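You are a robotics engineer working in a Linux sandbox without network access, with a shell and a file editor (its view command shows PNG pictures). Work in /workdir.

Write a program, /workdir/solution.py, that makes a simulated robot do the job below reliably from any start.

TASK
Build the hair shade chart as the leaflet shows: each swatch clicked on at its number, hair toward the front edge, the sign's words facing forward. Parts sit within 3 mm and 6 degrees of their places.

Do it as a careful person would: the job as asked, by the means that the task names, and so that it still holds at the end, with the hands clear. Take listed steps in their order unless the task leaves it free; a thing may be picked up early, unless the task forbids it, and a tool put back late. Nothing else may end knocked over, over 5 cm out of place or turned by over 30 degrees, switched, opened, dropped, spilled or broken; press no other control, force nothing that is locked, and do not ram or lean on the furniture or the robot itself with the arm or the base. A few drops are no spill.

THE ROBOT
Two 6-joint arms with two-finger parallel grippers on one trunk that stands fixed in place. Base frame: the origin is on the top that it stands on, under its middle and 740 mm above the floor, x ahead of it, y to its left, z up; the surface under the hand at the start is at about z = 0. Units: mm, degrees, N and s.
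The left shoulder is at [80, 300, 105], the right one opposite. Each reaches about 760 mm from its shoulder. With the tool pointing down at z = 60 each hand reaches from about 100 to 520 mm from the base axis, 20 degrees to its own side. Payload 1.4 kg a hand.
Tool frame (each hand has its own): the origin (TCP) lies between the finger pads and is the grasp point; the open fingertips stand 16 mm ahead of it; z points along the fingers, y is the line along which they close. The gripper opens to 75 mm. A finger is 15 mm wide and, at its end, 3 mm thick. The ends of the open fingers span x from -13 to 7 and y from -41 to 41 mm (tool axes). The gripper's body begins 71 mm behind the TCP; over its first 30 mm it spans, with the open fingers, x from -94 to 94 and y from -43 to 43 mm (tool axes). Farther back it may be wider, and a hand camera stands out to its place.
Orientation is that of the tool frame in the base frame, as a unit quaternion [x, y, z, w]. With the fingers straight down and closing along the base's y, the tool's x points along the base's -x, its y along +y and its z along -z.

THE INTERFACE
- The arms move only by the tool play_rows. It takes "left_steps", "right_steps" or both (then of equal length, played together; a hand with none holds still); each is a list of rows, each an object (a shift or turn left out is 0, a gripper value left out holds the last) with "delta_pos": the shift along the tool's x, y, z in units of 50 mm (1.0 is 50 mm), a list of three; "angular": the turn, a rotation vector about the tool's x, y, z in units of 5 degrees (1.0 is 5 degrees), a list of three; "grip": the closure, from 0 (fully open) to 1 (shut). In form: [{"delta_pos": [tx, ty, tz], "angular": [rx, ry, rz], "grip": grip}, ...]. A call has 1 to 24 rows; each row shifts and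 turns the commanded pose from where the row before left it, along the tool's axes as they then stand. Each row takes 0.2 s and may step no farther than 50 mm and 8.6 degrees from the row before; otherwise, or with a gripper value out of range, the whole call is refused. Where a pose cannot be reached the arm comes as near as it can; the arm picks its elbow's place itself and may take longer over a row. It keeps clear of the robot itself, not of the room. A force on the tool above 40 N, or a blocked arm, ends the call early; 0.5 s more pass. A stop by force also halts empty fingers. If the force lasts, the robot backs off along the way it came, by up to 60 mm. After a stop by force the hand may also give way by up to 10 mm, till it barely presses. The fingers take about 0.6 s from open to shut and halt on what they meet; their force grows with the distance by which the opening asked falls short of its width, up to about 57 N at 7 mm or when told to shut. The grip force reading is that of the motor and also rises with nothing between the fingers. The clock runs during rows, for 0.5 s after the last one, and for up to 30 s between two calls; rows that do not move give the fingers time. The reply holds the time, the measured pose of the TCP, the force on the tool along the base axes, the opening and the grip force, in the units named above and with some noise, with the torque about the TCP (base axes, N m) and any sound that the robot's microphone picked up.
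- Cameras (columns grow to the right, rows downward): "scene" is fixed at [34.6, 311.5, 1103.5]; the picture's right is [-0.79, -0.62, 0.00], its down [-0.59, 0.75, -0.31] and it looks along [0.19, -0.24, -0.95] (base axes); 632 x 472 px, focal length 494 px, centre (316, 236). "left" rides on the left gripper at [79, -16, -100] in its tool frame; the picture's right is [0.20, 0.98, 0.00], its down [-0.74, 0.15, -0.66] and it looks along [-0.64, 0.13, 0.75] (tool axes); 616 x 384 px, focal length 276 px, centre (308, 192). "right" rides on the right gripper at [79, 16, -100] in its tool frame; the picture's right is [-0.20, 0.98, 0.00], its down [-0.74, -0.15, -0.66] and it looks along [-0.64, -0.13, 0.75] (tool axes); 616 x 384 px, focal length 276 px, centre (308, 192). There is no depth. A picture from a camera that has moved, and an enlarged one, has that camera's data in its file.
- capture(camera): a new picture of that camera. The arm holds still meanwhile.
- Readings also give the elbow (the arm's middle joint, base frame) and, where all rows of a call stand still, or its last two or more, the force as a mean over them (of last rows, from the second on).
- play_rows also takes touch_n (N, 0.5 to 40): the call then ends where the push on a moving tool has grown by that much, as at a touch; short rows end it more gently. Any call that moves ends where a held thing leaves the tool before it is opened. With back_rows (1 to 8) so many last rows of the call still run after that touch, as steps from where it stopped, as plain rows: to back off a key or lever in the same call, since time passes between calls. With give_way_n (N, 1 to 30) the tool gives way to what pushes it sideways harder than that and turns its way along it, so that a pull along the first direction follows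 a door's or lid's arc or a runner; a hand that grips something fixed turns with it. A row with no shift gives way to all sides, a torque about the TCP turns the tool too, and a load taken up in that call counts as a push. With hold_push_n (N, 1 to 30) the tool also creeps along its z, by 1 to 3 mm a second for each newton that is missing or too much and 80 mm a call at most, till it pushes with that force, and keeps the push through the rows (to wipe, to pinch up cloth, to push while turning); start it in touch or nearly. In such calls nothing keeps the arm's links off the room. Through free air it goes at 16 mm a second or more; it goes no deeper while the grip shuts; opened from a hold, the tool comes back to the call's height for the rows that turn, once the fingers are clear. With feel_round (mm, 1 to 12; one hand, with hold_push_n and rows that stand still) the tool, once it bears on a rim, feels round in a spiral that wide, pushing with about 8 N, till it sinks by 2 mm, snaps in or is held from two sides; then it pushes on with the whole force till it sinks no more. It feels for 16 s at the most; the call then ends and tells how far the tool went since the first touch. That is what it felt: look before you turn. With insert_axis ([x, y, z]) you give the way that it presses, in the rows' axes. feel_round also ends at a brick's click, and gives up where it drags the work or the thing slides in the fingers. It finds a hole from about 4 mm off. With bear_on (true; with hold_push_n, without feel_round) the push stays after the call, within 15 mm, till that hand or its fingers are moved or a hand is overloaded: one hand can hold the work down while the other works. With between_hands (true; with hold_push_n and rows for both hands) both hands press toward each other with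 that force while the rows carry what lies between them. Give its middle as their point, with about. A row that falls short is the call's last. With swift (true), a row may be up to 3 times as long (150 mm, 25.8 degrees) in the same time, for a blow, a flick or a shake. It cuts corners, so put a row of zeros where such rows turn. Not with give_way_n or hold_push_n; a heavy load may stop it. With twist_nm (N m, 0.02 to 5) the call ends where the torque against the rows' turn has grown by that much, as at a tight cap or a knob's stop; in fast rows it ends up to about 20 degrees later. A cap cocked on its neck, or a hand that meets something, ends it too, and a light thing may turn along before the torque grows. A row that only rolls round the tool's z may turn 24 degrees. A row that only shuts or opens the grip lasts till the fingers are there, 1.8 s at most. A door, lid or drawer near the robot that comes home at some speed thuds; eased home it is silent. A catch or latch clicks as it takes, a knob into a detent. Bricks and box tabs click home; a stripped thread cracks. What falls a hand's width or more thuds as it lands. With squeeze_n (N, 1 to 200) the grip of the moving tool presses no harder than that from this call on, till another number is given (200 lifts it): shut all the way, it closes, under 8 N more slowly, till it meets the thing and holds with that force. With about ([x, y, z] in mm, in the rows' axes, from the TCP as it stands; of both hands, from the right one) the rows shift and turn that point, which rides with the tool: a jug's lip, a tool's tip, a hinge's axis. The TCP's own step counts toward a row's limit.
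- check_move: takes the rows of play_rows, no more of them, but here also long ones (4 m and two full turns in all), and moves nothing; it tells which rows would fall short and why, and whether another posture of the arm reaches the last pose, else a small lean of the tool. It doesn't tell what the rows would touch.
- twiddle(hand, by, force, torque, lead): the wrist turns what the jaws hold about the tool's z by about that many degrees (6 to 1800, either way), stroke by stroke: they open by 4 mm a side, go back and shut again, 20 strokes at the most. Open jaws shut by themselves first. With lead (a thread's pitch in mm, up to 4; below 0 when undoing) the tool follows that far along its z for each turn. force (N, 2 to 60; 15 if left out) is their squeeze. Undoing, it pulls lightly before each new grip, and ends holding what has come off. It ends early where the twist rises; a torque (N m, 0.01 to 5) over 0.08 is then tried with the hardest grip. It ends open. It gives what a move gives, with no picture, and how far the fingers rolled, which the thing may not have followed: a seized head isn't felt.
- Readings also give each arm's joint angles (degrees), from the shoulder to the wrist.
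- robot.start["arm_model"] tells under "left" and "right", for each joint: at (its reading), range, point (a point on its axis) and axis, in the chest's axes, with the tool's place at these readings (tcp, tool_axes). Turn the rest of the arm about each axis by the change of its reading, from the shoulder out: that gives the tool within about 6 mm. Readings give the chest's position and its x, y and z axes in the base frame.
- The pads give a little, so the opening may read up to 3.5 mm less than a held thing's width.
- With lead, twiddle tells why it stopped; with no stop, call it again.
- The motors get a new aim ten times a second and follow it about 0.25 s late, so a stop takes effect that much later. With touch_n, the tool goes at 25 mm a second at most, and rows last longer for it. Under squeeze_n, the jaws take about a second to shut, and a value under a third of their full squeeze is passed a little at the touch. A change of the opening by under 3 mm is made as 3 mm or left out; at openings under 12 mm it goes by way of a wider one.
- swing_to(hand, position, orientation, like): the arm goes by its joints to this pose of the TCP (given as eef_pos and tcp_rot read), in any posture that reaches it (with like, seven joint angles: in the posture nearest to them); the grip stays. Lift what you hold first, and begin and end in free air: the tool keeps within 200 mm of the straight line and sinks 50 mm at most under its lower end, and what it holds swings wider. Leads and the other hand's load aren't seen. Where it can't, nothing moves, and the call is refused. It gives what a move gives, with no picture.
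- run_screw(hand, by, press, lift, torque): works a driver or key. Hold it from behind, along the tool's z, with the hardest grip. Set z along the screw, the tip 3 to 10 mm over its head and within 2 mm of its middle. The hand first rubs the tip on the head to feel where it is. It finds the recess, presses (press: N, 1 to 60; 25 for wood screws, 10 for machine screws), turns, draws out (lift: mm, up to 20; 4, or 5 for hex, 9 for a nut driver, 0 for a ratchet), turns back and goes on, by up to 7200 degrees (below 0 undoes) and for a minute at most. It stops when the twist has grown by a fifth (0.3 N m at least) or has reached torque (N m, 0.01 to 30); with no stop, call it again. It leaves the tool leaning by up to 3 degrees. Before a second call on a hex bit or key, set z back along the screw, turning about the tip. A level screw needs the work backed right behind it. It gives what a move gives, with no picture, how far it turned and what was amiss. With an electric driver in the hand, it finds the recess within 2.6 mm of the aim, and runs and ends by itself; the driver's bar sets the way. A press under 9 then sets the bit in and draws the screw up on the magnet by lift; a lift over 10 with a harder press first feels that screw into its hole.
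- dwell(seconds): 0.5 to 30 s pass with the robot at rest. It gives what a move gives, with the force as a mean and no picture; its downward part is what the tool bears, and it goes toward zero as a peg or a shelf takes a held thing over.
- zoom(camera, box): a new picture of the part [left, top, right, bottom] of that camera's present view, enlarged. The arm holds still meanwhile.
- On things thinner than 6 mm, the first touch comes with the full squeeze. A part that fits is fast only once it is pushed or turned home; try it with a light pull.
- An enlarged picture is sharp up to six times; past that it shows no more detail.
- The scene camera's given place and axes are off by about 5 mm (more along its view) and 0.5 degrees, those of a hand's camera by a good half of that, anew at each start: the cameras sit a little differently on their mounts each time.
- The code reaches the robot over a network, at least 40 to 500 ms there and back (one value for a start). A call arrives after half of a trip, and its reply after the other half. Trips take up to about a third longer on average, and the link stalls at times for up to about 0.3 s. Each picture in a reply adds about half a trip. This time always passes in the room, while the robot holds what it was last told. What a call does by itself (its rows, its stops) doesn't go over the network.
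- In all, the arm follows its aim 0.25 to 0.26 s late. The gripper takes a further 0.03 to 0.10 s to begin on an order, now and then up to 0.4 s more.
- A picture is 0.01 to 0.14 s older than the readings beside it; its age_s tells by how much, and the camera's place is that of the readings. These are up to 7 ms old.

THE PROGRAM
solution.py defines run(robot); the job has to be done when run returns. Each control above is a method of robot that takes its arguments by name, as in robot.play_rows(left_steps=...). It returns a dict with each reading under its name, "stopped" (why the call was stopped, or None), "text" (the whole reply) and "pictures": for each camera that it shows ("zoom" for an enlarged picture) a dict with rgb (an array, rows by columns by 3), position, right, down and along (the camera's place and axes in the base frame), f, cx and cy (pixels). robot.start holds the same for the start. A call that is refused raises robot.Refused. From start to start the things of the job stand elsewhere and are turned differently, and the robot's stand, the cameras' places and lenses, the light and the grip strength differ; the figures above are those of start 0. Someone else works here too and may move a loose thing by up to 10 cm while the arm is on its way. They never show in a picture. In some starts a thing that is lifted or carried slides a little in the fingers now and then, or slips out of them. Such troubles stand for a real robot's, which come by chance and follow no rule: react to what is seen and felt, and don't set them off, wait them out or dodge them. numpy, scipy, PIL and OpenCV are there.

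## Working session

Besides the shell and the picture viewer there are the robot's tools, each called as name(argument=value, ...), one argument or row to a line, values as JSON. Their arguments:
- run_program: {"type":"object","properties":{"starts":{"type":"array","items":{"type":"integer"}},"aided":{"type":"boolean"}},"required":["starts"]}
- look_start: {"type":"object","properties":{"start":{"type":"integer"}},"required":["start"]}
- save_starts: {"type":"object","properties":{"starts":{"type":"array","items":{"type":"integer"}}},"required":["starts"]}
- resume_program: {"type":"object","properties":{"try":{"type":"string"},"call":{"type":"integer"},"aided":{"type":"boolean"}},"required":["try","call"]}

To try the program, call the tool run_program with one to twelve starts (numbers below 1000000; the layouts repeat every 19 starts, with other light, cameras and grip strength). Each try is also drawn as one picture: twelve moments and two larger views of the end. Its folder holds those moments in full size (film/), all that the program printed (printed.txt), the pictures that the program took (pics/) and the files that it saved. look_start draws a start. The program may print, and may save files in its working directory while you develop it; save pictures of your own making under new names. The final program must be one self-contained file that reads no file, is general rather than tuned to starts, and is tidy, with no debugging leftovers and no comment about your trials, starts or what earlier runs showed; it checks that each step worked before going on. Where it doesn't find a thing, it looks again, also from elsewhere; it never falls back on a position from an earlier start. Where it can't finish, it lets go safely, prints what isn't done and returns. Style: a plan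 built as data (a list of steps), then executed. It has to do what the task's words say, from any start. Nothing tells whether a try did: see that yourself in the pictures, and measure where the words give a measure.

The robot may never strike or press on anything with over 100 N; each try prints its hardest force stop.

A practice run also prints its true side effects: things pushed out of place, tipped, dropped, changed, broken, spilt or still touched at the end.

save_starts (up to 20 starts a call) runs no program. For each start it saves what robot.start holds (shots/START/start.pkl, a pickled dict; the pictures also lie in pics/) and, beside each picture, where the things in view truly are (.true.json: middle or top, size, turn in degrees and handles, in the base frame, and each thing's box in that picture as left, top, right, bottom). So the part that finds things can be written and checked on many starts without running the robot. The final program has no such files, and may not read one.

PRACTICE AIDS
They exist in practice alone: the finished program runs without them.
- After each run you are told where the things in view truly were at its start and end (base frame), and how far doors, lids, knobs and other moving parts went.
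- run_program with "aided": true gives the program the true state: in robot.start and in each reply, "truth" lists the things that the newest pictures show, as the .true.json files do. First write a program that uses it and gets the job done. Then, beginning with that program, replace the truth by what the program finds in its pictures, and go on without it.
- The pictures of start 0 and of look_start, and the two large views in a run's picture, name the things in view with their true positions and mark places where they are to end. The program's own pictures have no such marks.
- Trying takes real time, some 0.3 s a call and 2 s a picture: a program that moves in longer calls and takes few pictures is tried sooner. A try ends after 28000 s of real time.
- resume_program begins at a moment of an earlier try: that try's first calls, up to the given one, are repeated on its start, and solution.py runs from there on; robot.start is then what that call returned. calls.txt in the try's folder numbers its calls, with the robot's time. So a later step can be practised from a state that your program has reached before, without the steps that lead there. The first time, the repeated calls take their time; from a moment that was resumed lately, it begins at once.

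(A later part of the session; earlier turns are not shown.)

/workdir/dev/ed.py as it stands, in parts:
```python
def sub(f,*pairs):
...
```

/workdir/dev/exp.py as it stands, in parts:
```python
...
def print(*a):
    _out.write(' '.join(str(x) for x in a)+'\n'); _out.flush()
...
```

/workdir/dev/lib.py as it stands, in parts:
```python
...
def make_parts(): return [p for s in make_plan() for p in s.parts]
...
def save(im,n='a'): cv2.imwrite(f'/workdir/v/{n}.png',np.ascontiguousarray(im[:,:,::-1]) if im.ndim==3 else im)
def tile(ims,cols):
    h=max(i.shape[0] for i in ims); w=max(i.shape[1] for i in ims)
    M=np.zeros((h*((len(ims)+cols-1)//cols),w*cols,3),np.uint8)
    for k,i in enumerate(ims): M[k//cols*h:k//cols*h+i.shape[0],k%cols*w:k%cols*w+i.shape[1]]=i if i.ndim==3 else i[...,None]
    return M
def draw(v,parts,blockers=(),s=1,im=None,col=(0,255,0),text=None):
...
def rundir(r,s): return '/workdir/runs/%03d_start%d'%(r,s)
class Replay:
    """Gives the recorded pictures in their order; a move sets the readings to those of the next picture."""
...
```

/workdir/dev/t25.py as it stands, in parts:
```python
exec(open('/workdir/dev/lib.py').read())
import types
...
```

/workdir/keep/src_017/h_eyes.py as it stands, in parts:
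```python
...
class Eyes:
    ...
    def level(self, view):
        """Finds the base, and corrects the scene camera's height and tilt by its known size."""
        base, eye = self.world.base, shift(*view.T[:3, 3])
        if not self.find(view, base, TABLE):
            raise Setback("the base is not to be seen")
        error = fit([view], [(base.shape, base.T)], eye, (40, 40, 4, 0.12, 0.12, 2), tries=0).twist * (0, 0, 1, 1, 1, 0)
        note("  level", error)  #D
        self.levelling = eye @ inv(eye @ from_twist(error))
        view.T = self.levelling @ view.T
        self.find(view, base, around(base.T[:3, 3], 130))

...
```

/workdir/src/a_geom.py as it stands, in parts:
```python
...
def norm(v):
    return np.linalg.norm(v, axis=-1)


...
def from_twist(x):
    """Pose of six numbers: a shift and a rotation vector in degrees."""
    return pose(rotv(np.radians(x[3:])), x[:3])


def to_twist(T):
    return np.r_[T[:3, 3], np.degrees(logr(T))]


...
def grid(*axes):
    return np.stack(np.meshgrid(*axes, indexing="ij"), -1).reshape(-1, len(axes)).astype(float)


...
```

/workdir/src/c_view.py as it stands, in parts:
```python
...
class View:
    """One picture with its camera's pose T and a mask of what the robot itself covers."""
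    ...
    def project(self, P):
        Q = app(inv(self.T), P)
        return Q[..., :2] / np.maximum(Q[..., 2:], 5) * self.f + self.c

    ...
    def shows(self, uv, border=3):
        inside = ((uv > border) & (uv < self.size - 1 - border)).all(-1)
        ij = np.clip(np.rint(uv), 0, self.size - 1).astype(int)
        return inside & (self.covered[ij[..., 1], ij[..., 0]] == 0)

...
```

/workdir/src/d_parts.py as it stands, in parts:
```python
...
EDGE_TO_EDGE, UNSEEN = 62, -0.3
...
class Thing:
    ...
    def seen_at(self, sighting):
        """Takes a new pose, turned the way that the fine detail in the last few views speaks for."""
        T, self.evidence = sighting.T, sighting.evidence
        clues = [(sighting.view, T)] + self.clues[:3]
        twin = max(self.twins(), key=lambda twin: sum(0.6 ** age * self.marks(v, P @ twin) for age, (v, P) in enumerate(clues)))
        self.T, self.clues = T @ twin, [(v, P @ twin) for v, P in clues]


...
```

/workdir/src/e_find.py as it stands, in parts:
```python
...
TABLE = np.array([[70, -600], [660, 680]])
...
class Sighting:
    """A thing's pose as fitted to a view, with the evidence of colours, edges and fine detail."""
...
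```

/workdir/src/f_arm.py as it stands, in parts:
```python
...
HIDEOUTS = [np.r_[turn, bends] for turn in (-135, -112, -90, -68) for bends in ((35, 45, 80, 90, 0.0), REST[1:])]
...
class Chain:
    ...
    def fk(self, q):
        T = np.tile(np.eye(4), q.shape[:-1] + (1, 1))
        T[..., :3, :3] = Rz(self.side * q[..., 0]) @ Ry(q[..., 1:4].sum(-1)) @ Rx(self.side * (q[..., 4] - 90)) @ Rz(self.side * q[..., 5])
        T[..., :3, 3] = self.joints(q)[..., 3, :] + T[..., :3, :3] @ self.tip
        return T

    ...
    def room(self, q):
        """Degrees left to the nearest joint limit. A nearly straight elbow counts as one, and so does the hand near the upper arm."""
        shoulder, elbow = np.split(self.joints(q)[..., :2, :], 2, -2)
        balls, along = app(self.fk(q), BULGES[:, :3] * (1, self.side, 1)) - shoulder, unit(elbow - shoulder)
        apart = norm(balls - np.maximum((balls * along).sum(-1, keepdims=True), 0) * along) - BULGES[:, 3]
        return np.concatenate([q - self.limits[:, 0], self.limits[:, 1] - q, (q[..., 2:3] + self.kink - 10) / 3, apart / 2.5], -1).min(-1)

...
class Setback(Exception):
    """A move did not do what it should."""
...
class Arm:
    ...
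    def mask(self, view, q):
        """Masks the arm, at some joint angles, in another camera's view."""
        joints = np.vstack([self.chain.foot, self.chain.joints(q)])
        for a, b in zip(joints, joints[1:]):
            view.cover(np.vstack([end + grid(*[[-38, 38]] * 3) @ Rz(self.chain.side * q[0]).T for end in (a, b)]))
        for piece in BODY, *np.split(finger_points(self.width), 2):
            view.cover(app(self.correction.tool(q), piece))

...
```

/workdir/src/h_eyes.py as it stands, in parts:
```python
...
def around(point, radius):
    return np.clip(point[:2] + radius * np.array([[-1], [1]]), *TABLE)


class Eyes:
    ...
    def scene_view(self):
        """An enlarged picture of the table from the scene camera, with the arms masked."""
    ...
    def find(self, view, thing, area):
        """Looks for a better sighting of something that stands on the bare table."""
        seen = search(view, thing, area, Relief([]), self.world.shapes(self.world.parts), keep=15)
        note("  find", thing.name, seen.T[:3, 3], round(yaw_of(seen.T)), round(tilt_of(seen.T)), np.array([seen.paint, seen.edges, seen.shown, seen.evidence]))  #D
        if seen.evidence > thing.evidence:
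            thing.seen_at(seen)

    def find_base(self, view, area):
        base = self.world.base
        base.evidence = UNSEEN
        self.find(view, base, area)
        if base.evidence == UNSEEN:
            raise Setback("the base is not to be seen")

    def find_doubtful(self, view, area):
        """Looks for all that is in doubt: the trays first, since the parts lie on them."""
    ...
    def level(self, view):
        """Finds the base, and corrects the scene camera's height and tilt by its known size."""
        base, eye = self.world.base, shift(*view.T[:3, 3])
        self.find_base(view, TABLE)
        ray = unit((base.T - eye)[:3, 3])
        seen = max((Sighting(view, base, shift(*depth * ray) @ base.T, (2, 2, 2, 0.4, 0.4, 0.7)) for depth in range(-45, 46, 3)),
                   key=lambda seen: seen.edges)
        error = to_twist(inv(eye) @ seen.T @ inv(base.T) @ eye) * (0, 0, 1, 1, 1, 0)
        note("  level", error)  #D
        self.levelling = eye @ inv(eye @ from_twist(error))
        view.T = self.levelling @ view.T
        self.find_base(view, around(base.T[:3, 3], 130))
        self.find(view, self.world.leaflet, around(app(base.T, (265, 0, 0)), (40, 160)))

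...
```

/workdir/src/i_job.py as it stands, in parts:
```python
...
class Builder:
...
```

View /workdir/v/a.png

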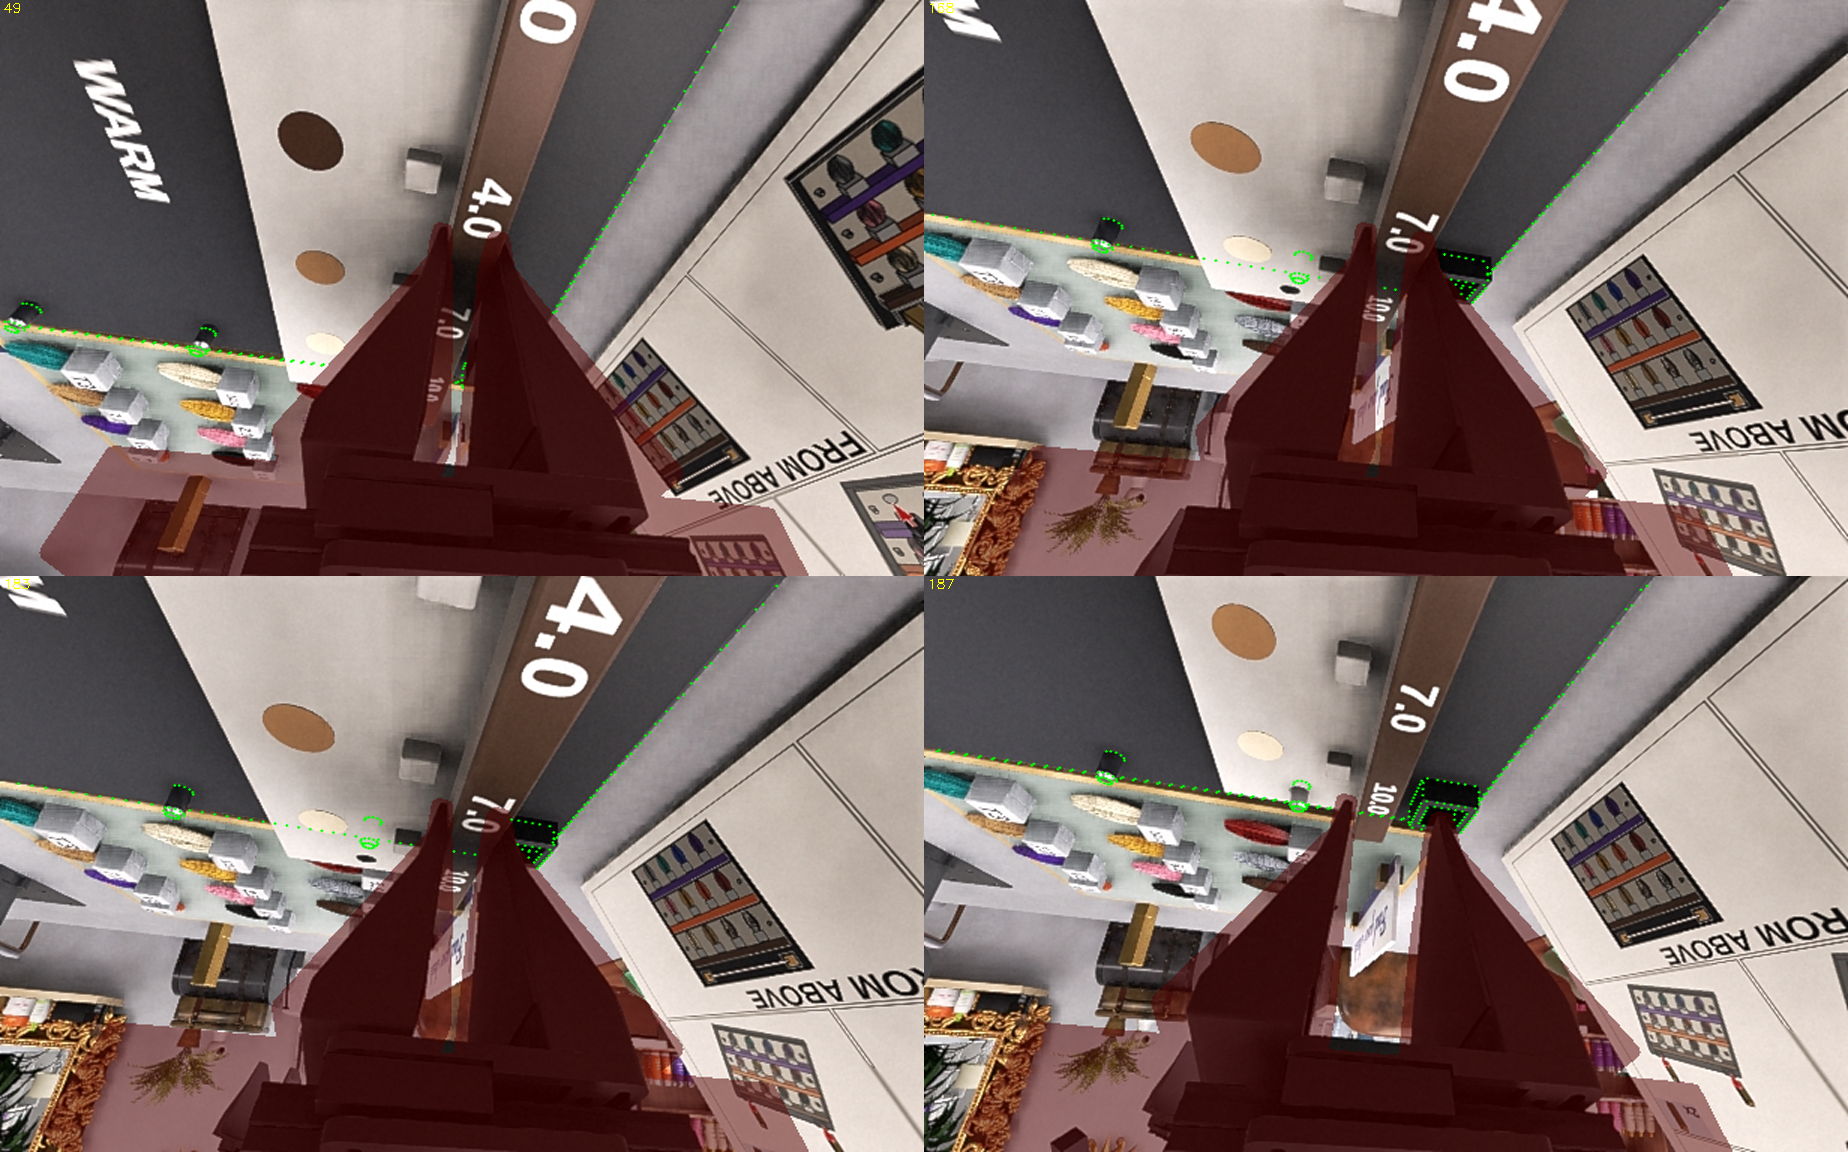

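```bash
cd /workdir; cat > /tmp/a.py <<'E'
import glob,pickle,numpy as np,json,os
rows={}
for f in glob.glob('/workdir/shots/*/pics/000_scene.json'):
    j=json.load(open(f)); rows[int(f.split('/')[3])]=(j['position'],j['along'],j['f'],'shot')
for f in glob.glob('/workdir/runs/*/start.pkl'):
    try:
        j=pickle.load(open(f,'rb'))['pictures']['scene']; s=int(f.split('start')[1].split('/')[0]); 
        rows[s]=(j['position'],j['along'],j['f'],(rows[s][3] if s in rows else '')+' '+f.split('/')[3][:3])
    except Exception as e: pass
print(len(rows))
for s,(p,a,f,w) in sorted(rows.items(),key=lambda r:-r[1][1][2])[:26]: 
    d=np.array(p)-(340,50,0)
    print(s,s%19,np.round(p),np.round(a,2),round(f),'elev',round(np.degrees(np.arcsin(d[2]/np.linalg.norm(d)))),'px/mm %.2f'%(f/np.linalg.norm(d)),w)
E
python3 /tmp/a.py; head -40 runs/033_start925553/out.txt | cut -c1-200; ls runs/033_start925553/s00[0-4]*
```

```text
133
106 11 [ -341. -1106.   393.] [ 0.51  0.84 -0.2 ] 648 elev 16 px/mm 0.46  023
80 4 [ -161. -1126.   441.] [ 0.39  0.88 -0.26] 648 elev 19 px/mm 0.48  021
20 1 [ 124. -810.  337.] [ 0.18  0.95 -0.27] 516 elev 21 px/mm 0.54 shot 021
330033 3 [-465. -978.  508.] [ 0.61  0.73 -0.29] 648 elev 21 px/mm 0.46 shot 021
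925553 6 [-1015.  1821.   809.] [ 0.57 -0.76 -0.3 ] 648 elev 20 px/mm 0.27  033
110011 1 [-583.  907.  869.] [ 0.62 -0.56 -0.56] 648 elev 35 px/mm 0.42 shot 021
550055 5 [-247. -880.  920.] [ 0.42  0.67 -0.61] 648 elev 40 px/mm 0.45 shot 021
448335 11 [ -385. -1149.  1232.] [ 0.38  0.64 -0.66] 648 elev 41 px/mm 0.35  033
60 3 [ -493. -1045.  1255.] [ 0.46  0.59 -0.66] 648 elev 42 px/mm 0.35 shot 023 024 025
27 8 [-314. -864. 1017.] [ 0.45  0.59 -0.67] 648 elev 42 px/mm 0.43 shot 021
69 12 [ -281. -1189.  1289.] [ 0.32  0.64 -0.69] 648 elev 43 px/mm 0.34 shot 021
23 4 [ -23. -895.  997.] [ 0.25  0.67 -0.7 ] 648 elev 45 px/mm 0.46 shot
440044 4 [ -24. -879. 1015.] [ 0.25  0.66 -0.71] 648 elev 45 px/mm 0.46 shot 029 031
2 2 [-446. -965. 1386.] [ 0.43  0.54 -0.72] 648 elev 47 px/mm 0.34 shot 021
16 16 [-514. -949. 1419.] [ 0.46  0.51 -0.73] 648 elev 47 px/mm 0.34 shot 021
119 5 [ -292. -1026.  1372.] [ 0.34  0.59 -0.73] 648 elev 48 px/mm 0.35  029
220022 2 [ -282. -1009.  1434.] [ 0.35  0.57 -0.75] 648 elev 49 px/mm 0.34 shot 029
93 17 [-77. 577. 900.] [ 0.3  -0.49 -0.82] 462 elev 53 px/mm 0.41  022
91 15 [-70. 559. 938.] [ 0.29 -0.5  -0.82] 483 elev 55 px/mm 0.42  024 022
12 12 [-84. 492. 986.] [ 0.31 -0.42 -0.85] 483 elev 58 px/mm 0.42 shot
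1 1 [-235.  326. 1403.] [ 0.4  -0.13 -0.91] 648 elev 66 px/mm 0.42 shot
124 10 [-149.  433. 1457.] [ 0.32 -0.22 -0.92] 648 elev 67 px/mm 0.41  029
77 1 [-171.  409. 1413.] [ 0.35 -0.18 -0.92] 648 elev 66 px/mm 0.42 shot
132 18 [-139.  411. 1368.] [ 0.27 -0.27 -0.92] 648 elev 66 px/mm 0.43  029
143 10 [-111.  460. 1460.] [ 0.24 -0.28 -0.93] 648 elev 67 px/mm 0.41  031
56 18 [-115.  405. 1378.] [ 0.25 -0.27 -0.93] 648 elev 67 px/mm 0.43 shot
9 15   find base [372.25 41.78 0. ] 1 0 [0.44 0.56 0.36 0.1 ]
9 15   level [-0. 0. -6.36 -0.23 -0.06 -0. ]
9 15   find base [460.22 55.78 0. ] 5 0 [ 0.4 0.37 0.29 -0.12]
9 15   find leaflet [559.67 1.52 1.5 ] -1 60 [ 0.3 0.59 0.17 -0.13]
9 15   find left tray [359.77 384.67 -0. ] 1 0 [0.37 0.66 0.96 0.08]
9 15   find right tray [702.76 -24.04 -0. ] 0 0 [ 0.23 0.51 0.3 -0.22]
9 15   hunt fashion strip [361.1 385.19 6. ] 1 0 [0.68 0.79 0. 0.37]
9 15   hunt natural strip [251.89 382.8 6. ] 1 0 [0.67 0.64 0. 0.22]
9 15   hunt warm strip [252.06 382.58 5.9 ] 1 0 [ 0.32 0.64 0. -0.14]
9 15   hunt sign [ 428.08 -354.74 -1.89] 79 6 [ 0.5 0.7 0.13 -0.39]
9 15   hunt swatch 10.0 [ 284.05 -164.03 -0. ] -117 0 [ 0.67 0.49 -0.18 -0.43]
9 15   hunt swatch 8.3 [ 545.25 -342.7 -0. ] -145 0 [ 0.6 0.44 0.02 -0.46]
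9 15   hunt swatch S1 [ 283.86 -163.56 -0. ] 63 0 [ 0.63 0.47 -0.15 -0.47]
9 15   hunt swatch 6.4 [ 546.19 -343.87 -0. ] -145 0 [ 0.52 0.45 0.09 -0.48]
9 15   hunt swatch 4.0 [292.43 456.22 6. ] -68 0 [ 0.62 0.49 -0.18 -0.48]
9 15   hunt swatch B1 [ 446.27 -314.88 -0. ] 0 0 [ 0.42 0.67 -0.16 -0.49]
9 15   hunt swatch 7.0 [ 592.19 -385.91 11. ] -85 90 [ 0.7 0.49 -0.18 -0.51]
9 15   hunt swatch 9.5 [ 276.79 -146.48 10.75] -141 89 [ 0.48 0.59 0. -0.53]
9 15   hunt swatch 5.6 [ 544.65 -341.84 -0. ] -145 0 [ 0.45 0.44 0.05 -0.58]
9 15   hunt swatch V2 [ 372.68 -163.3 -0. ] -118 0 [ 0.46 0.49 -0.21 -0.66]
9 15   hunt swatch T3 [ 280.49 -161.53 -0. ] -28 0 [ 0.48 0.44 -0.17 -0.67]
9 15   hunt swatch 1.0 [ 372.72 -163.35 -0. ] -118 0 [ 0.46 0.49 -0.24 -0.68]
9 15   hunt left post [ 330.19 -356.53 -0. ] 119 0 [0.77 0.81 0.25 0.21]
9 15   hunt right post [ 580.79 -359.48 9. ] 126 90 [ 0.85 0.5 0. -0.15]
9 15   DISMISS warm strip [252.06 382.58 5.9 ]
14 58   rough [-58.13 18.56 -36.62 2.45 5.6 5.69]
14 58   look right False [-1.35 -1.89 -3.48 -0.3 0.43 0.29] sigma [3. 3. 3. 0.8 0.8 0.8] 0.21 951
14 58   look right False [ 14.86 -20.58 -1.69 1.22 -3.27 4.53] sigma [7.5 7.5 7.5 2. 2. 2. ] 0.35 1206
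16 65   rough [-9.32 0.31 25.22 5.76 -0.06 0.42]
16 65   look right False [-0.25 5.12 3.73 -0.18 -0.36 1.4 ] sigma [3. 3. 3. 0.8 0.8 0.8] 0.28 992
16 65   look right False [-18.21 16.66 16.97 4.09 -0.76 1.17] sigma [7.5 7.5 7.5 2. 2. 2. ] 0.39 1064
18 70   rough [-10.93 -3.46 -32.96 4.73 4.62 4.32]
18 70   look right False [ 3.64 -6.06 -2.06 0.72 -0.4 2.02] sigma [3. 3. 3. 0.8 0.8 0.8] 0.28 1141
18 70   look right False [ 9.17 2.55 -20.53 2.83 2.03 2.19] sigma [7.5 7.5 7.5 2. 2. 2. ] 0.29 1153
20 75   rough [ 14.15 -36.47 -49.54 -2.68 2.38 0.6 ]
20 75   look right False [-1.11 -8.01 -1.64 3.19 -1.19 1.74] sigma [3. 3. 3. 0.8 0.8 0.8] 0.18 345
20 75   look right False [ 4.39 -7.87 -0.39 7.28 -1.72 2.07] sigma [7.5 7.5 7.5 2. 2. 2. ] 0.36 326
22 78   rough [50.58 33.36 25.24 -1.49 -3.3 -1.2 ]
22 78   look right False [-0.32 0.41 -2.08 0.38 -0.4 0.15] sigma [3. 3. 3. 0.8 0.8 0.8] 0.19 335
22 78   look right False [ 9.78 -3.13 15.03 -2. -0.13 6.38] sigma [7.5 7.5 7.5 2. 2. 2. ] 0.29 278
runs/033_start925553/s0009_survey.jpg
runs/033_start925553/s0014_cal.jpg
runs/033_start925553/s0016_cal.jpg
runs/033_start925553/s0018_cal.jpg
runs/033_start925553/s0020_cal.jpg
runs/033_start925553/s0022_cal.jpg
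runs/033_start925553/s0026_cal.jpg
runs/033_start925553/s0033_cal.jpg
runs/033_start925553/s0035_cal.jpg
runs/033_start925553/s0037_cal.jpg
runs/033_start925553/s0044_cal.jpg
```

```bash
cd /workdir; cat > /tmp/a.py <<'E'
exec(open('/workdir/dev/lib.py').read())
ims=[]
for r,s in [(33,925553),(23,106),(21,80),(21,20),(21,330033)]:
    d=rundir(r,s); b=Builder(Replay(d,s),make_parts())
    try:
        b.link.state=b.link.robot.play_rows()
        v=b.eyes.scene_view(); im=draw(v,[]); print(s,im.shape)
        k=900/im.shape[1]; im=cv2.resize(im,None,fx=k,fy=k); cv2.putText(im,str(s),(5,20),0,.7,(255,255,0),2); ims.append(im[:520])
    except Exception as e: print(s,repr(e))
save(tile(ims,2))
E
python3 /tmp/a.py; tail -3 runs/023_start106/printed.txt
```

```text
925553 (539, 1125, 3)
106 (851, 1628, 3)
80 (916, 1547, 3)
20 (917, 1542, 3)
330033 (916, 1754, 3)
The shade chart is built.
```

View /workdir/v/a.png

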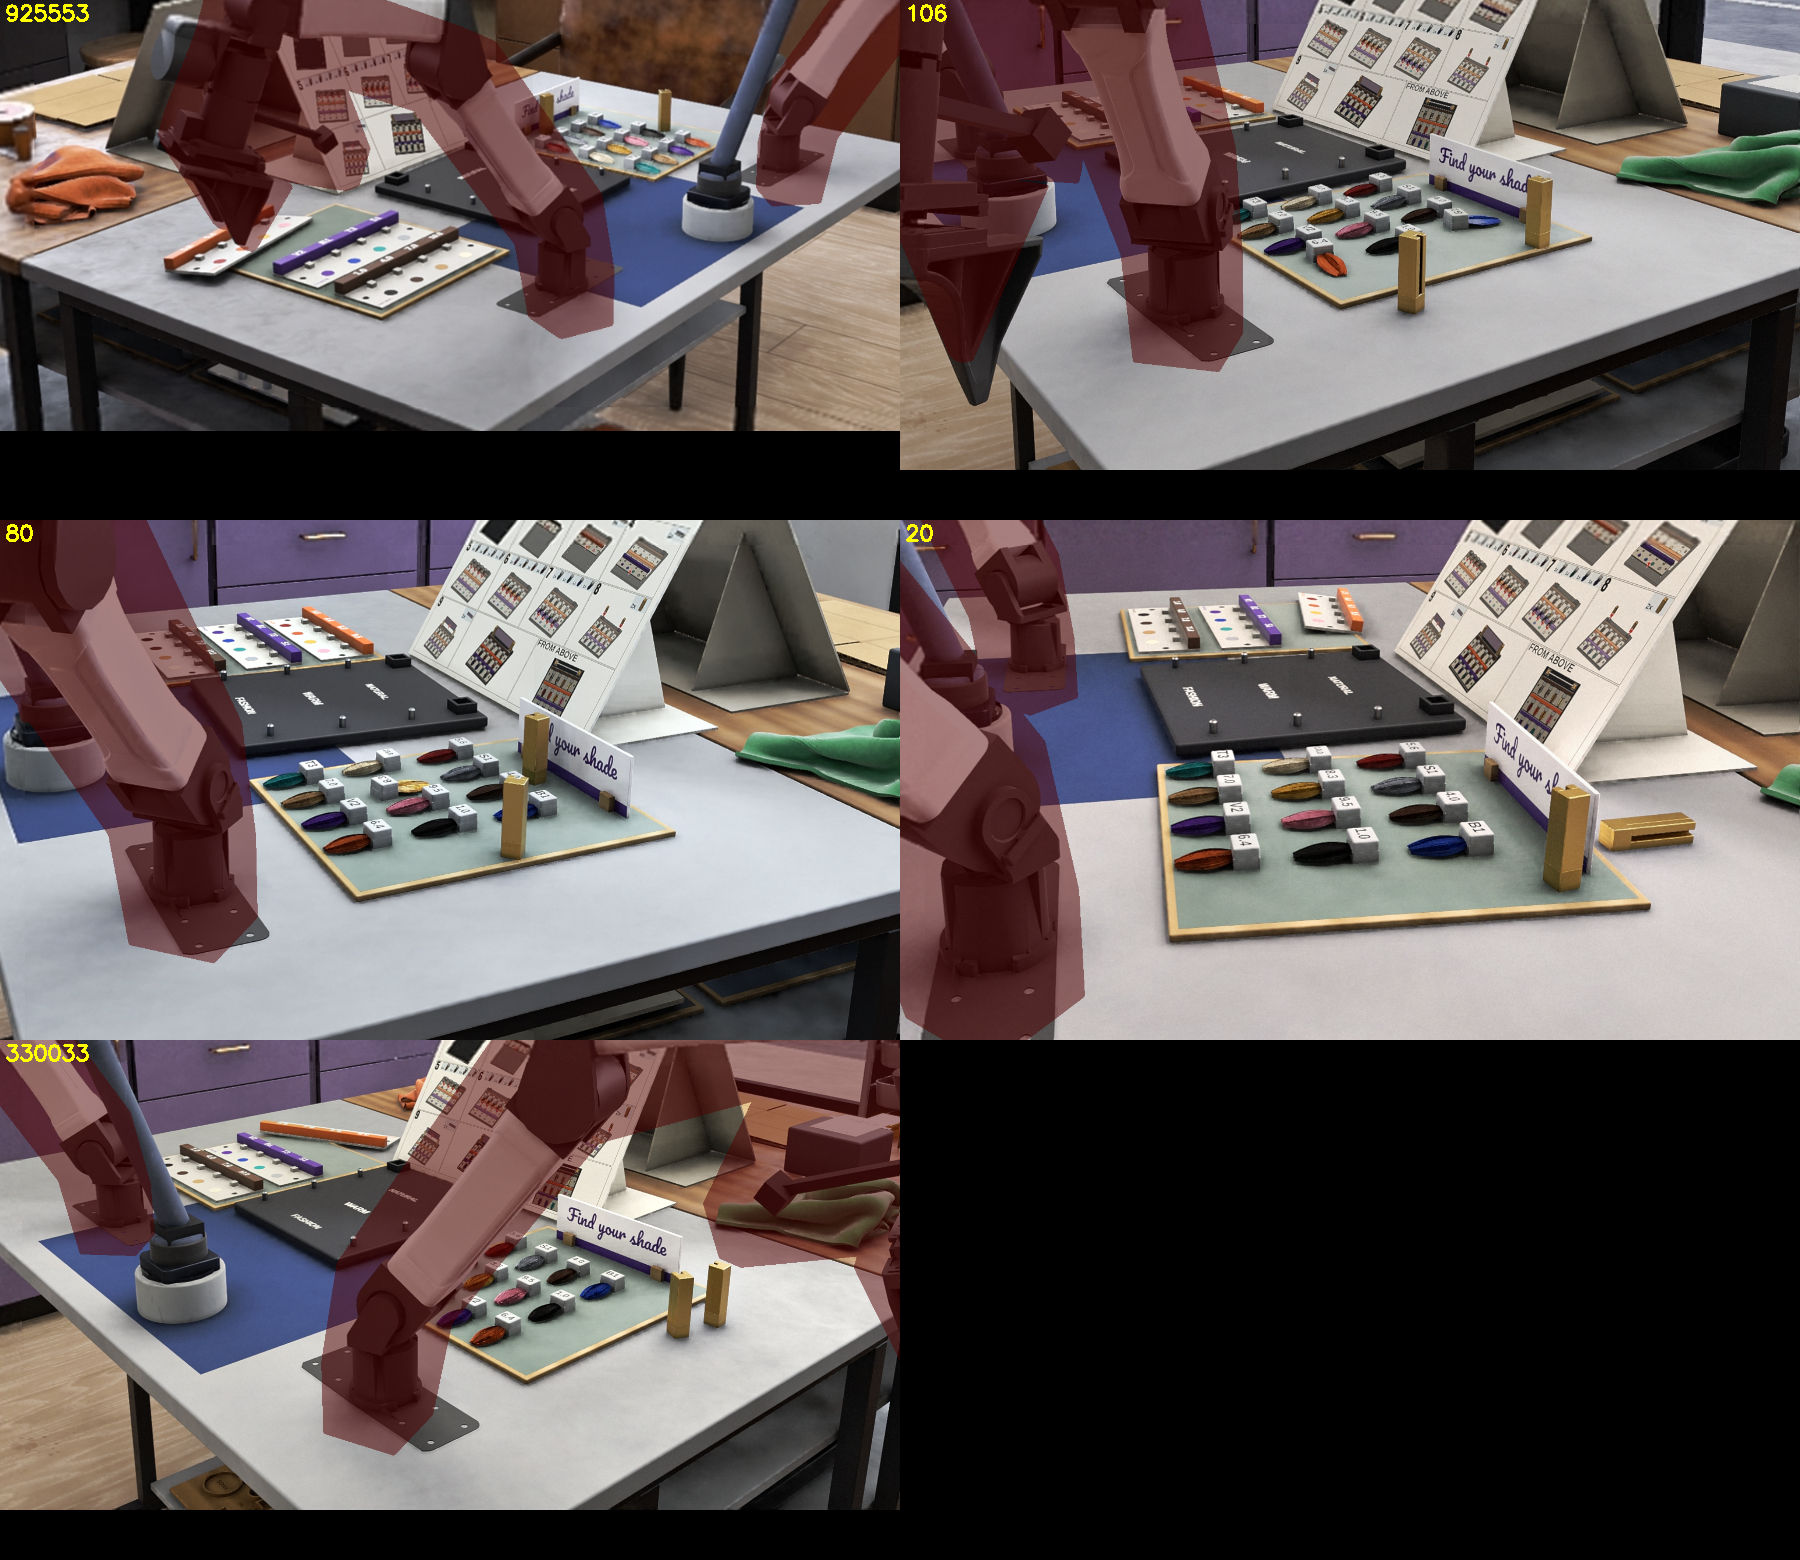

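```bash
cd /workdir; cat dev/par.sh; ls dev; cat dev/t20.py; cat > /tmp/a.py <<'E'
exec(open('/workdir/dev/lib.py').read())
for r,s in [(33,925553),(23,106),(21,80),(21,20),(21,330033),(21,110011),(33,448335),(21,69)]:
    d=rundir(r,s); b=Builder(Replay(d,s),make_parts())
    for arm in b.arms:
        out=[]
        for q in HIDEOUTS:
            view = View(b.link.robot.start["pictures"]["scene"]); arm.mask(view,q)
            out.append(view.shows(view.project(grid(*np.linspace((170, -450), (550, 530), 25).T, [0]))).mean())
        print(s,arm.hand,np.round(out,2))
print(arm.chain.limits)
E
python3 /tmp/a.py
```

```text
#!/bin/bash
# par.sh mode start...
export OMP_NUM_THREADS=1 OPENBLAS_NUM_THREADS=1; cd /workdir/dev; m=$1; shift
echo ${@:-20 330033 80 110011 550055 27 69 87 86 47 2 16} | tr ' ' '\n' | xargs -P2 -I{} python sv.py {} $m 2>&1 | cut -c1-500
a.py
calib.py
camT.pkl
cams.py
cl.py
cmd.py
cov.py
cov2.py
cov3.py
downs.py
e1.py
e2.py
e3.py
e4.py
ed.py
ex1.py
ex2.py
ex3.py
ex4.py
ex5.py
exp.py
f1.py
ih.py
j1.py
j2.py
kin.py
labels.pkl
lf.py
lf2.py
lib.py
lv.py
m.py
mc.py
mg.py
mkprints.py
p1.py
p2.py
p3.py
par.sh
pl.py
po.py
prints.txt
r1.py
reach.py
rep.py
rf.py
self.pkl
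sg.py
sv.py
t1.py
t10.py
t11.py
t12.py
t13.py
t14.py
t15.py
t16.py
t17.py
t18.py
t19.py
t2.py
t20.py
t21.py
t22.py
t23.py
t24.py
t25.py
t3.pkl
t3.py
t4.py
t5.py
t6.py
t7.py
t8.py
t9.py
top.py
vu.py
why.py
wrap.py
x1.py
x10.py
x2.py
x3.py
x4.py
x5.py
x6.py
x7.py
x8.py
x9.py
exec(open('/workdir/dev/lib.py').read())
def note(*a): pass
ds=[d for r in (21,22,23,29) for d in sorted(glob.glob('/workdir/runs/%03d_*'%r)) if os.path.exists(d+'/my')]
for d in ds[int(sys.argv[1])::2]:
    R=_S['robot']=Replay(d,0); b=Builder(R,make_parts()); w=b.world; base=w.base
    while R.pics[0][1]!='scene': R.pics.pop(0)
    b.link.state=R.pics[0][2]; view=b.eyes.scene_view(); eye=shift(*view.T[:3,3])
    b.eyes.find(view,base,TABLE); t0=time.time()
    T0=view.T.copy(); b.eyes.level(view); T=inv(b.eyes.levelling)@base.T
    print(d[-12:],np.r_[T[2,3],np.degrees(T[:2,2]),base.evidence,w.leaflet.evidence],'%.0fs'%(time.time()-t0),end=' ')
    R.moved=True
    while R.pics and R.pics[0][1]!='scene': R.pics.pop(0)
    if R.pics and '021_' not in d:
        b.link.state=R.pics[0][2]; view=b.eyes.scene_view(); B=base.T; errs=[]; rng=np.random.default_rng(len(d)+int(eye[2,3]))
        for k in range(4):
            base.T=B@from_twist(np.r_[Rz(rng.uniform(0,360))[0]*(0,40,70,100)[k],0,0,rng.uniform(-15,15)*(k>0)])
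            for p in w.parts[:3]: p.T=w.seat(p); p.seated=True
            b.eyes.check_chart(view); errs.append(round(gap(B,base.T)[0],1))
        print(errs,end=' '); view.T=T0
        f=fit([view],[(base.shape,T)]+[(p.shape,T@p.seat) for p in w.parts[:3]],T,(3,3,5,1,1,1)); T=f.move@T; print('ref',np.r_[T[2,3],np.degrees(T[:2,2]),f.score],end='')
    print(flush=True)
925553 left [0.59 0.62 0.51 0.6  0.52 0.51 0.71 0.63]
925553 right [0.99 0.99 0.99 0.99 0.99 0.99 0.99 0.99]
106 left [1.   1.   0.99 0.99 1.   1.   1.   1.  ]
106 right [0.61 0.59 0.4  0.51 0.42 0.42 0.6  0.61]
80 left [1. 1. 1. 1. 1. 1. 1. 1.]
80 right [0.85 0.81 0.82 0.82 0.09 0.32 0.43 0.34]
20 left [0.97 0.97 0.97 0.97 0.97 0.97 0.97 0.97]
20 right [0.97 0.97 0.97 0.97 0.97 0.97 0.02 0.15]
330033 left [0.99 0.99 0.98 0.98 0.98 0.98 0.99 0.99]
330033 right [0.45 0.5  0.36 0.44 0.6  0.45 0.73 0.64]
110011 left [0.88 0.76 0.57 0.47 0.66 0.44 0.72 0.58]
110011 right [1.   1.   0.99 0.99 0.99 0.99 0.99 0.99]
448335 left [1. 1. 1. 1. 1. 1. 1. 1.]
448335 right [1.   0.9  0.97 0.87 0.83 0.7  0.72 0.55]
69 left [1. 1. 1. 1. 1. 1. 1. 1.]
69 right [1.   0.94 1.   0.94 0.89 0.8  0.74 0.63]
[[-148.  173.]
 [ -88.  118.]
 [   2.  175.]
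 [ -88.   88.]
 [   2.  178.]
 [-118.  118.]]
```

```bash
cd /workdir; cat dev/sv.py; cat > /tmp/a.py <<'E'
exec(open('/workdir/dev/lib.py').read())
for r,s,h in [(33,925553,0),(23,106,1),(21,80,1),(21,20,1),(21,330033,1),(21,110011,0),(21,550055,1)]:
    d=rundir(r,s); b=Builder(Replay(d,s),make_parts())
    arm=b.arms[h]
    for bends in [(35, 45, 80, 90, 0.0),(0,45,45,90,0),(0,30,60,90,0),(-15,45,45,90,0),(-30,45,60,90,0),(15,30,45,90,0)]:
        out=[]
        for t in (-135, -112, -90, -68):
            q=np.r_[t,bends]
            view = View(b.link.robot.start["pictures"]["scene"]); arm.mask(view,q)
            out.append(view.shows(view.project(grid(*np.linspace((170, -450), (550, 530), 25).T, [0]))).mean())
        print(s,arm.hand,bends,np.round(out,2),arm.chain.fk(q)[:3,3].round(),arm.chain.room(q).round())
E
python3 /tmp/a.py
```

```text
exec(open('/workdir/dev/lib.py').read())
def one(r,s,mode):
    """mode s: survey and save; l: load and look"""
    global note, snap
    d=f'/workdir/v/w{s}'; os.makedirs(d,exist_ok=True); os.chdir(d)
    log=open(f'{d}/{mode}.txt','w')
    def note(*a): print(*[' '.join(str(x).split()) if isinstance(x,np.ndarray) else x for x in a],file=log,flush=True)
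    R=_S['robot']=Replay(rundir(r,s),s); t=time.process_time()
    if mode=='s':
        b=Builder(R,make_parts())
        try: b.survey()
        except Setback as e: print(s,e); return
        os.system('rm -f *.pkl'); _S['n']=0; checkpoint(b,'')
    else:
        b=restore(d,0); R.pics=[p for p in R.pics if p[1]!='scene']*2; b.survey=lambda:None
        def snap(*a): _S['n']=R.n; _snap(*a)
        b.get_ready(); del b.survey; _S['n']=1; checkpoint(b,'')
    off,E=errors(b.world,s); e=np.array(list(E.values())); ok=norm(e)<5
    sh=lambda n:n.replace('swatch ','').replace(' strip','')
    print(s,'rms',np.round(np.sqrt((e[ok]**2).mean(0)),1),'doubt',*[sh(p.name)+'?'*(p.T is None) for p in b.world.things if p.T is None or p in b.world.doubtful()],'| bad',*[sh(k)+str(np.round(v)) for k,v in E.items() if norm(v)>=5 and not (k[-2:] in('B1','T3','S1','.0') and 45<norm(v)<57)],'| trays',*[np.round(app(b.world.M,t.T[:3,3])[:2]) for t in b.world.trays if t.T is not None],'cpu %.0f'%(time.process_time()-t),flush=True)
if __name__=='__main__':
    a=sys.argv[1]
    for r,s in (SURVEYS[int(a[1])::2] if a[0]=='h' else [x for x in SURVEYS if str(x[1]) in a.split(',')]):
        for m in sys.argv[2]: one(r,s,m)
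925553 left (35, 45, 80, 90, 0.0) [0.59 0.51 0.52 0.71] [226. 711. 182.] 7.0
925553 left (0, 45, 45, 90, 0) [0.76 0.76 0.73 0.73] [207. 663. 541.] 7.0
925553 left (0, 30, 60, 90, 0) [0.76 0.76 0.73 0.73] [184. 607. 567.] 2.0
925553 left (-15, 45, 45, 90, 0) [0.77 0.75 0.71 0.68] [160. 546. 622.] 7.0
925553 left (-30, 45, 60, 90, 0) [0.77 0.75 0.69 0.65] [111. 427. 605.] 7.0
925553 left (15, 30, 45, 90, 0) [0.75 0.76 0.72 0.73] [232. 726. 532.] 2.0
106 right (35, 45, 80, 90, 0.0) [0.61 0.4  0.42 0.6 ] [ 226. -711.  182.] 7.0
106 right (0, 45, 45, 90, 0) [0.69 0.72 0.66 0.65] [ 207. -663.  541.] 7.0
106 right (0, 30, 60, 90, 0) [0.69 0.72 0.66 0.65] [ 184. -607.  567.] 2.0
106 right (-15, 45, 45, 90, 0) [0.68 0.72 0.65 0.62] [ 160. -546.  622.] 7.0
106 right (-30, 45, 60, 90, 0) [0.68 0.72 0.64 0.6 ] [ 111. -427.  605.] 7.0
106 right (15, 30, 45, 90, 0) [0.67 0.71 0.64 0.63] [ 232. -726.  532.] 2.0
80 right (35, 45, 80, 90, 0.0) [0.85 0.82 0.09 0.43] [ 226. -711.  182.] 7.0
80 right (0, 45, 45, 90, 0) [0.81 0.82 0.78 0.74] [ 207. -663.  541.] 7.0
80 right (0, 30, 60, 90, 0) [0.81 0.82 0.78 0.74] [ 184. -607.  567.] 2.0
80 right (-15, 45, 45, 90, 0) [0.78 0.81 0.79 0.76] [ 160. -546.  622.] 7.0
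80 right (-30, 45, 60, 90, 0) [0.75 0.81 0.8  0.78] [ 111. -427.  606.] 7.0
80 right (15, 30, 45, 90, 0) [0.82 0.82 0.73 0.67] [ 232. -726.  532.] 2.0
20 right (35, 45, 80, 90, 0.0) [0.97 0.97 0.97 0.02] [ 226. -711.  182.] 7.0
20 right (0, 45, 45, 90, 0) [0.97 0.97 0.97 0.97] [ 207. -663.  541.] 7.0
20 right (0, 30, 60, 90, 0) [0.97 0.97 0.97 0.97] [ 184. -607.  567.] 2.0
20 right (-15, 45, 45, 90, 0) [0.97 0.97 0.97 0.97] [ 160. -546.  622.] 7.0
20 right (-30, 45, 60, 90, 0) [0.95 0.97 0.97 0.97] [ 111. -427.  606.] 7.0
20 right (15, 30, 45, 90, 0) [0.97 0.97 0.97 0.97] [ 232. -726.  532.] 2.0
330033 right (35, 45, 80, 90, 0.0) [0.45 0.36 0.6  0.73] [ 226. -711.  182.] 7.0
330033 right (0, 45, 45, 90, 0) [0.75 0.73 0.71 0.72] [ 206. -663.  541.] 7.0
330033 right (0, 30, 60, 90, 0) [0.75 0.73 0.71 0.72] [ 184. -607.  567.] 2.0
330033 right (-15, 45, 45, 90, 0) [0.76 0.72 0.67 0.64] [ 160. -546.  622.] 7.0
330033 right (-30, 45, 60, 90, 0) [0.76 0.71 0.62 0.57] [ 111. -427.  606.] 7.0
330033 right (15, 30, 45, 90, 0) [0.72 0.72 0.7  0.73] [ 232. -726.  532.] 2.0
110011 left (35, 45, 80, 90, 0.0) [0.88 0.57 0.66 0.72] [226. 711. 182.] 7.0
110011 left (0, 45, 45, 90, 0) [0.67 0.69 0.76 0.79] [206. 663. 541.] 7.0
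110011 left (0, 30, 60, 90, 0) [0.76 0.76 0.76 0.79] [184. 607. 567.] 2.0
110011 left (-15, 45, 45, 90, 0) [0.82 0.76 0.71 0.7 ] [159. 546. 622.] 7.0
110011 left (-30, 45, 60, 90, 0) [0.83 0.74 0.66 0.63] [111. 427. 606.] 7.0
110011 left (15, 30, 45, 90, 0) [0.56 0.63 0.78 0.81] [232. 726. 532.] 2.0
550055 right (35, 45, 80, 90, 0.0) [1.   0.96 0.81 0.72] [ 226. -711.  182.] 7.0
550055 right (0, 45, 45, 90, 0) [0.6  0.34 0.35 0.58] [ 207. -663.  541.] 7.0
550055 right (0, 30, 60, 90, 0) [0.56 0.41 0.41 0.54] [ 184. -607.  567.] 2.0
550055 right (-15, 45, 45, 90, 0) [0.52 0.52 0.44 0.51] [ 160. -546.  622.] 7.0
550055 right (-30, 45, 60, 90, 0) [0.58 0.65 0.56 0.56] [ 111. -427.  606.] 7.0
550055 right (15, 30, 45, 90, 0) [0.74 0.4  0.44 0.68] [ 232. -726.  532.] 2.0
```

```bash
cd /workdir; cat dev/ed.py; cat src/a_geom.py | sed -n 1,104p | grep -n "^def\|^import\|^from\|^[A-Z]"; cat > /tmp/e.py <<'E'
exec(open('/workdir/dev/ed.py').read())
sub('h_eyes','''    def find_base(self, view, area):
        base = self.world.base
        base.evidence = UNSEEN
        self.find(view, base, area)
        if base.evidence == UNSEEN:
            raise Setback("the base is not to be seen")

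''','',
'''        self.find_base(view, TABLE)
''','''        self.find(view, base, TABLE)
        if base.T is None:
            raise Setback("the base is not to be seen")
''',
'''        self.find_base(view, around(base.T[:3, 3], 130))
''','''        T = from_twist(to_twist(self.levelling @ seen.T) * (1, 1, 0, 0, 0, 1))
        base.seen_at(Sighting(view, base, T, (2, 2, 0, 0, 0, 1.5)))
        self.find(view, base, around(T[:3, 3], 130))
''')
E
python3 /tmp/e.py; sed -i 's/^SURVEYS=\(.*\)$/SURVEYS=\1+[(33,925553),(23,106),(33,448335),(29,119),(29,220022),(31,440044)]/' dev/lib.py; time dev/par.sh sl 925553; cut -c1-170 v/w925553/s.txt | head -12; grep -v hunt v/w925553/l.txt | cut -c1-170 | head -60
```

```text
def sub(f,*pairs):
    p='/workdir/'+(f if '/' in f else 'src/'+f+'.py'); s=open(p).read()
    for a,b in zip(pairs[::2],pairs[1::2]):
        if isinstance(a,tuple):
            assert s.count(a[0])==1,(s.count(a[0]),a[0]); i=s.index(a[0]); j=s.index(a[1],i) if a[1] else len(s); s=s[:i]+b+s[j:]
        else:
            assert s.count(a)==1,(s.count(a),a); s=s.replace(a,b)
    open(p,'w').write(s)
1:import base64
2:import collections
3:import contextlib
4:import copy
5:import functools
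6:import itertools
7:import zlib
9:import cv2
10:import numpy as np
11:from scipy.optimize import least_squares, linprog
12:from scipy.spatial.transform import Rotation
17:def spin(axis, deg):
24:Rx, Ry, Rz = (functools.partial(spin, axis) for axis in np.eye(3))
27:def rotv(v):
32:def logr(R):
36:def pose(R=None, p=(0, 0, 0)):
44:def shift(x=0.0, y=0.0, z=0.0):
48:def inv(T):
52:def app(T, P):
57:def norm(v):
61:def unit(v):
65:def wrap(deg):
69:def yaw_of(T):
73:def tilt_of(T):
77:def gap(A, B):
82:def from_twist(x):
87:def to_twist(T):
91:def between(A, B, s):
95:def turned_about(point, R):
99:def grid(*axes):
103:DOWN = np.diag([-1.0, 1.0, -1.0])
925553 rms [1.4 3.9 0.3] doubt right tray warm? 1.0? 4.0? 7.0? 10.0? 5.6? 6.4? 8.3? 9.5? V2? B1? T3? S1? right post sign? | bad left post[  1. -12.  -6.] right post[  71. -106.  -29.] | trays [337. 394.] [ 586. -170.] cpu 65
Traceback (most recent call last):
  File "/workdir/dev/sv.py", line 24, in <module>
    for m in sys.argv[2]: one(r,s,m)
                          ~~~^^^^^^^
  File "/workdir/dev/sv.py", line 17, in one
    b.get_ready(); del b.survey; _S['n']=1; checkpoint(b,'')
    ~~~~~~~~~~~^^
  File "/workdir/src/i_job.py", line 69, in get_ready
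    self.look_around(self.world.doubtful)
    ~~~~~~~~~~~~~~~~^^^^^^^^^^^^^^^^^^^^^
  File "/workdir/src/i_job.py", line 58, in look_around
    view = self.eyes.look(arm)
  File "/workdir/src/h_eyes.py", line 168, in look
    view, tool, doubt = arm.view(), arm.tool, arm.correction.doubt(arm.q)
                        ~~~~~~~~^^
  File "/workdir/src/f_arm.py", line 315, in view
    view, T = self.link.view(self.hand, zoom), self.tool
              ~~~~~~~~~~~~~~^^^^^^^^^^^^^^^^^
  File "/workdir/src/f_arm.py", line 166, in view
    whole = self.call("capture", camera=camera)["pictures"][camera]
            ~~~~~~~~~^^^^^^^^^^^^^^^^^^^^^^^^^^
  File "/workdir/src/f_arm.py", line 150, in call
    reply = getattr(self.robot, name)(**arguments)
  File "<string>", line 90, in f
AssertionError: (38, 'left', {'camera': 'right'})
  find base [372.25 41.78 0. ] 1 0 [0.44 0.56 0.36 0.1 ]
  level [-0. 0. -6.36 -0.23 -0.06 -0. ]
  find base [368.06 48.86 -0. ] 1 0 [0.43 0.58 0.36 0.11]
  find leaflet [559.68 1.52 1.5 ] 0 60 [ 0.3 0.58 0.17 -0.13]
  find left tray [359.77 384.67 -0. ] 1 0 [0.37 0.66 0.96 0.08]
  find right tray [ 615.68 -176.47 -0. ] -46 0 [ 0.23 0.57 0.33 -0.15]
  hunt fashion strip [361.1 385.19 6. ] 1 0 [0.68 0.79 0. 0.37]
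  hunt natural strip [251.89 382.8 6. ] 1 0 [0.67 0.64 0. 0.22]
  hunt sign [ 428.66 -355.61 -2.19] 79 6 [ 0.5 0.7 0.13 -0.39]
  hunt swatch 10.0 [ 284.05 -164.03 -0. ] -117 0 [ 0.67 0.49 -0.18 -0.43]
  hunt swatch 4.0 [292.51 454.64 6. ] -80 0 [ 0.65 0.45 -0.11 -0.46]
  hunt warm strip [ 323.69 -189.35 2.95] 90 1 [ 0.21 0.42 0. -0.47]
  rough [-58.76 -3.59 -25.6 1.59 5.06 3.26]
  look right False [ -5.95 -10.03 -5.94 1.68 -1.26 0.39] sigma [3. 3. 3. 0.8 0.8 0.8] 0.29 1476
  look right False [-18.1 -17.32 -32.35 1.05 1.94 2.52] sigma [7.5 7.5 7.5 2. 2. 2. ] 0.34 1332
  rough [ 8.2 -1.27 -4.54 7.51 2.98 -0.62]
  look right False [ 2.1 -0.54 2.5 0.4 -0.21 -0.39] sigma [3. 3. 3. 0.8 0.8 0.8] 0.29 1451
  look right False [-3.4 14.87 -9.29 6.76 2.05 -0.39] sigma [7.5 7.5 7.5 2. 2. 2. ] 0.41 1347
  rough [-11.33 -1.52 -35.18 5.11 4.65 4.42]
  look right False [-3.59 -4.51 -3.17 0.92 -0.06 1.37] sigma [3. 3. 3. 0.8 0.8 0.8] 0.29 1165
  look right False [ 1.09 7.31 -35.83 3.67 4.57 4.19] sigma [7.5 7.5 7.5 2. 2. 2. ] 0.44 1376
  rough [ 9.17 -38.65 -52.26 -3.29 3.19 0.14]
  look right False [-1.32 -5.72 -0.55 3.26 -0.69 0.88] sigma [3. 3. 3. 0.8 0.8 0.8] 0.19 577
  look right False [ 7.47 -13.12 -2.22 7.92 -0.71 1.74] sigma [7.5 7.5 7.5 2. 2. 2. ] 0.26 584
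  rough [36.57 33.14 17.04 -2.43 -1.44 0.5 ]
  look right False [-0.01 -0.9 -1.69 -0. -0.7 0.5 ] sigma [3. 3. 3. 0.8 0.8 0.8] 0.19 388
  look right False [11.03 -0.27 9.3 -2.14 0.99 5.6 ] sigma [7.5 7.5 7.5 2. 2. 2. ] 0.31 248
  rough [ 6.99 -15.55 7.71 1.47 -0.93 3.6 ]
  look left False [ 2.61 5.25 1.66 0.64 -1.47 0.09] sigma [3. 3. 3. 0.8 0.8 0.8] 0.55 2020
  review natural strip [-0.04 0.29 0. 0. 0. -0.01] [0.51 0.64 0. 0.76] [251.89 382.8 6. ]
  find right tray [ 597.61 -143.59 -0. ] 47 0 [ 0.22 0.31 0.41 -0.42]
  look left False [ 0.5 0.62 0.1 0.08 -0.09 0.04] sigma [1.73 1.74 1.4 0.35 0.4 0.35] 0.55 2020
  review natural strip [-0.02 0.37 0. 0. 0. -0.01] [0.51 0.64 0. 0.76] [251.89 382.8 6. ]
  find right tray [ 605.61 -189.53 0. ] -9 0 [ 0.23 0.3 0.31 -0.42]
  rough [10.46 14.61 1.36 2.13 0.37 -0.95]
  look left False [-4.09 0.94 -1.2 0.24 0.67 -1.13] sigma [3. 3. 3. 0.8 0.8 0.8] 0.45 722
  look left False [-4.66 0.65 -1.3 0.19 0.83 -1.23] sigma [7.5 7.5 7.5 2. 2. 2. ] 0.45 723
  look left False [ 2.31 -8.85 -2.94 -0.76 -0.52 0.14] sigma [4.83 3.91 3.26 0.86 0.81 0.7 ] 0.65 835
  look left False [ 2.33 -0.6 -2.81 0.69 -0.98 0.35] sigma [3.61 3.44 2.64 0.57 0.57 0.56] 0.62 1357
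  review left tray [ 0.44 0.65 0. -0. -0. -0.18] [0.44 0.7 0. 0.79] [359.77 384.67 -0. ]
  review natural strip [ 0.26 0.21 0. 0. 0. -0.12] [0.48 0.78 0. 0.66] [251.89 382.8 6. ]
  review fashion strip [-0.52 -0.14 0. -0. 0. -0.1 ] [0.52 0.79 0. 0.79] [361.1 385.19 6. ]
  review right post [ 2.1 -1.13 -0. -0. 0. 0.82] [0.16 0.22 0. 0.99] [211.78 256.33 5.16]
  DISMISS right post [211.78 256.33 5.16]
real	3m40.904s
user	3m37.571s
sys	0m0.361s
```

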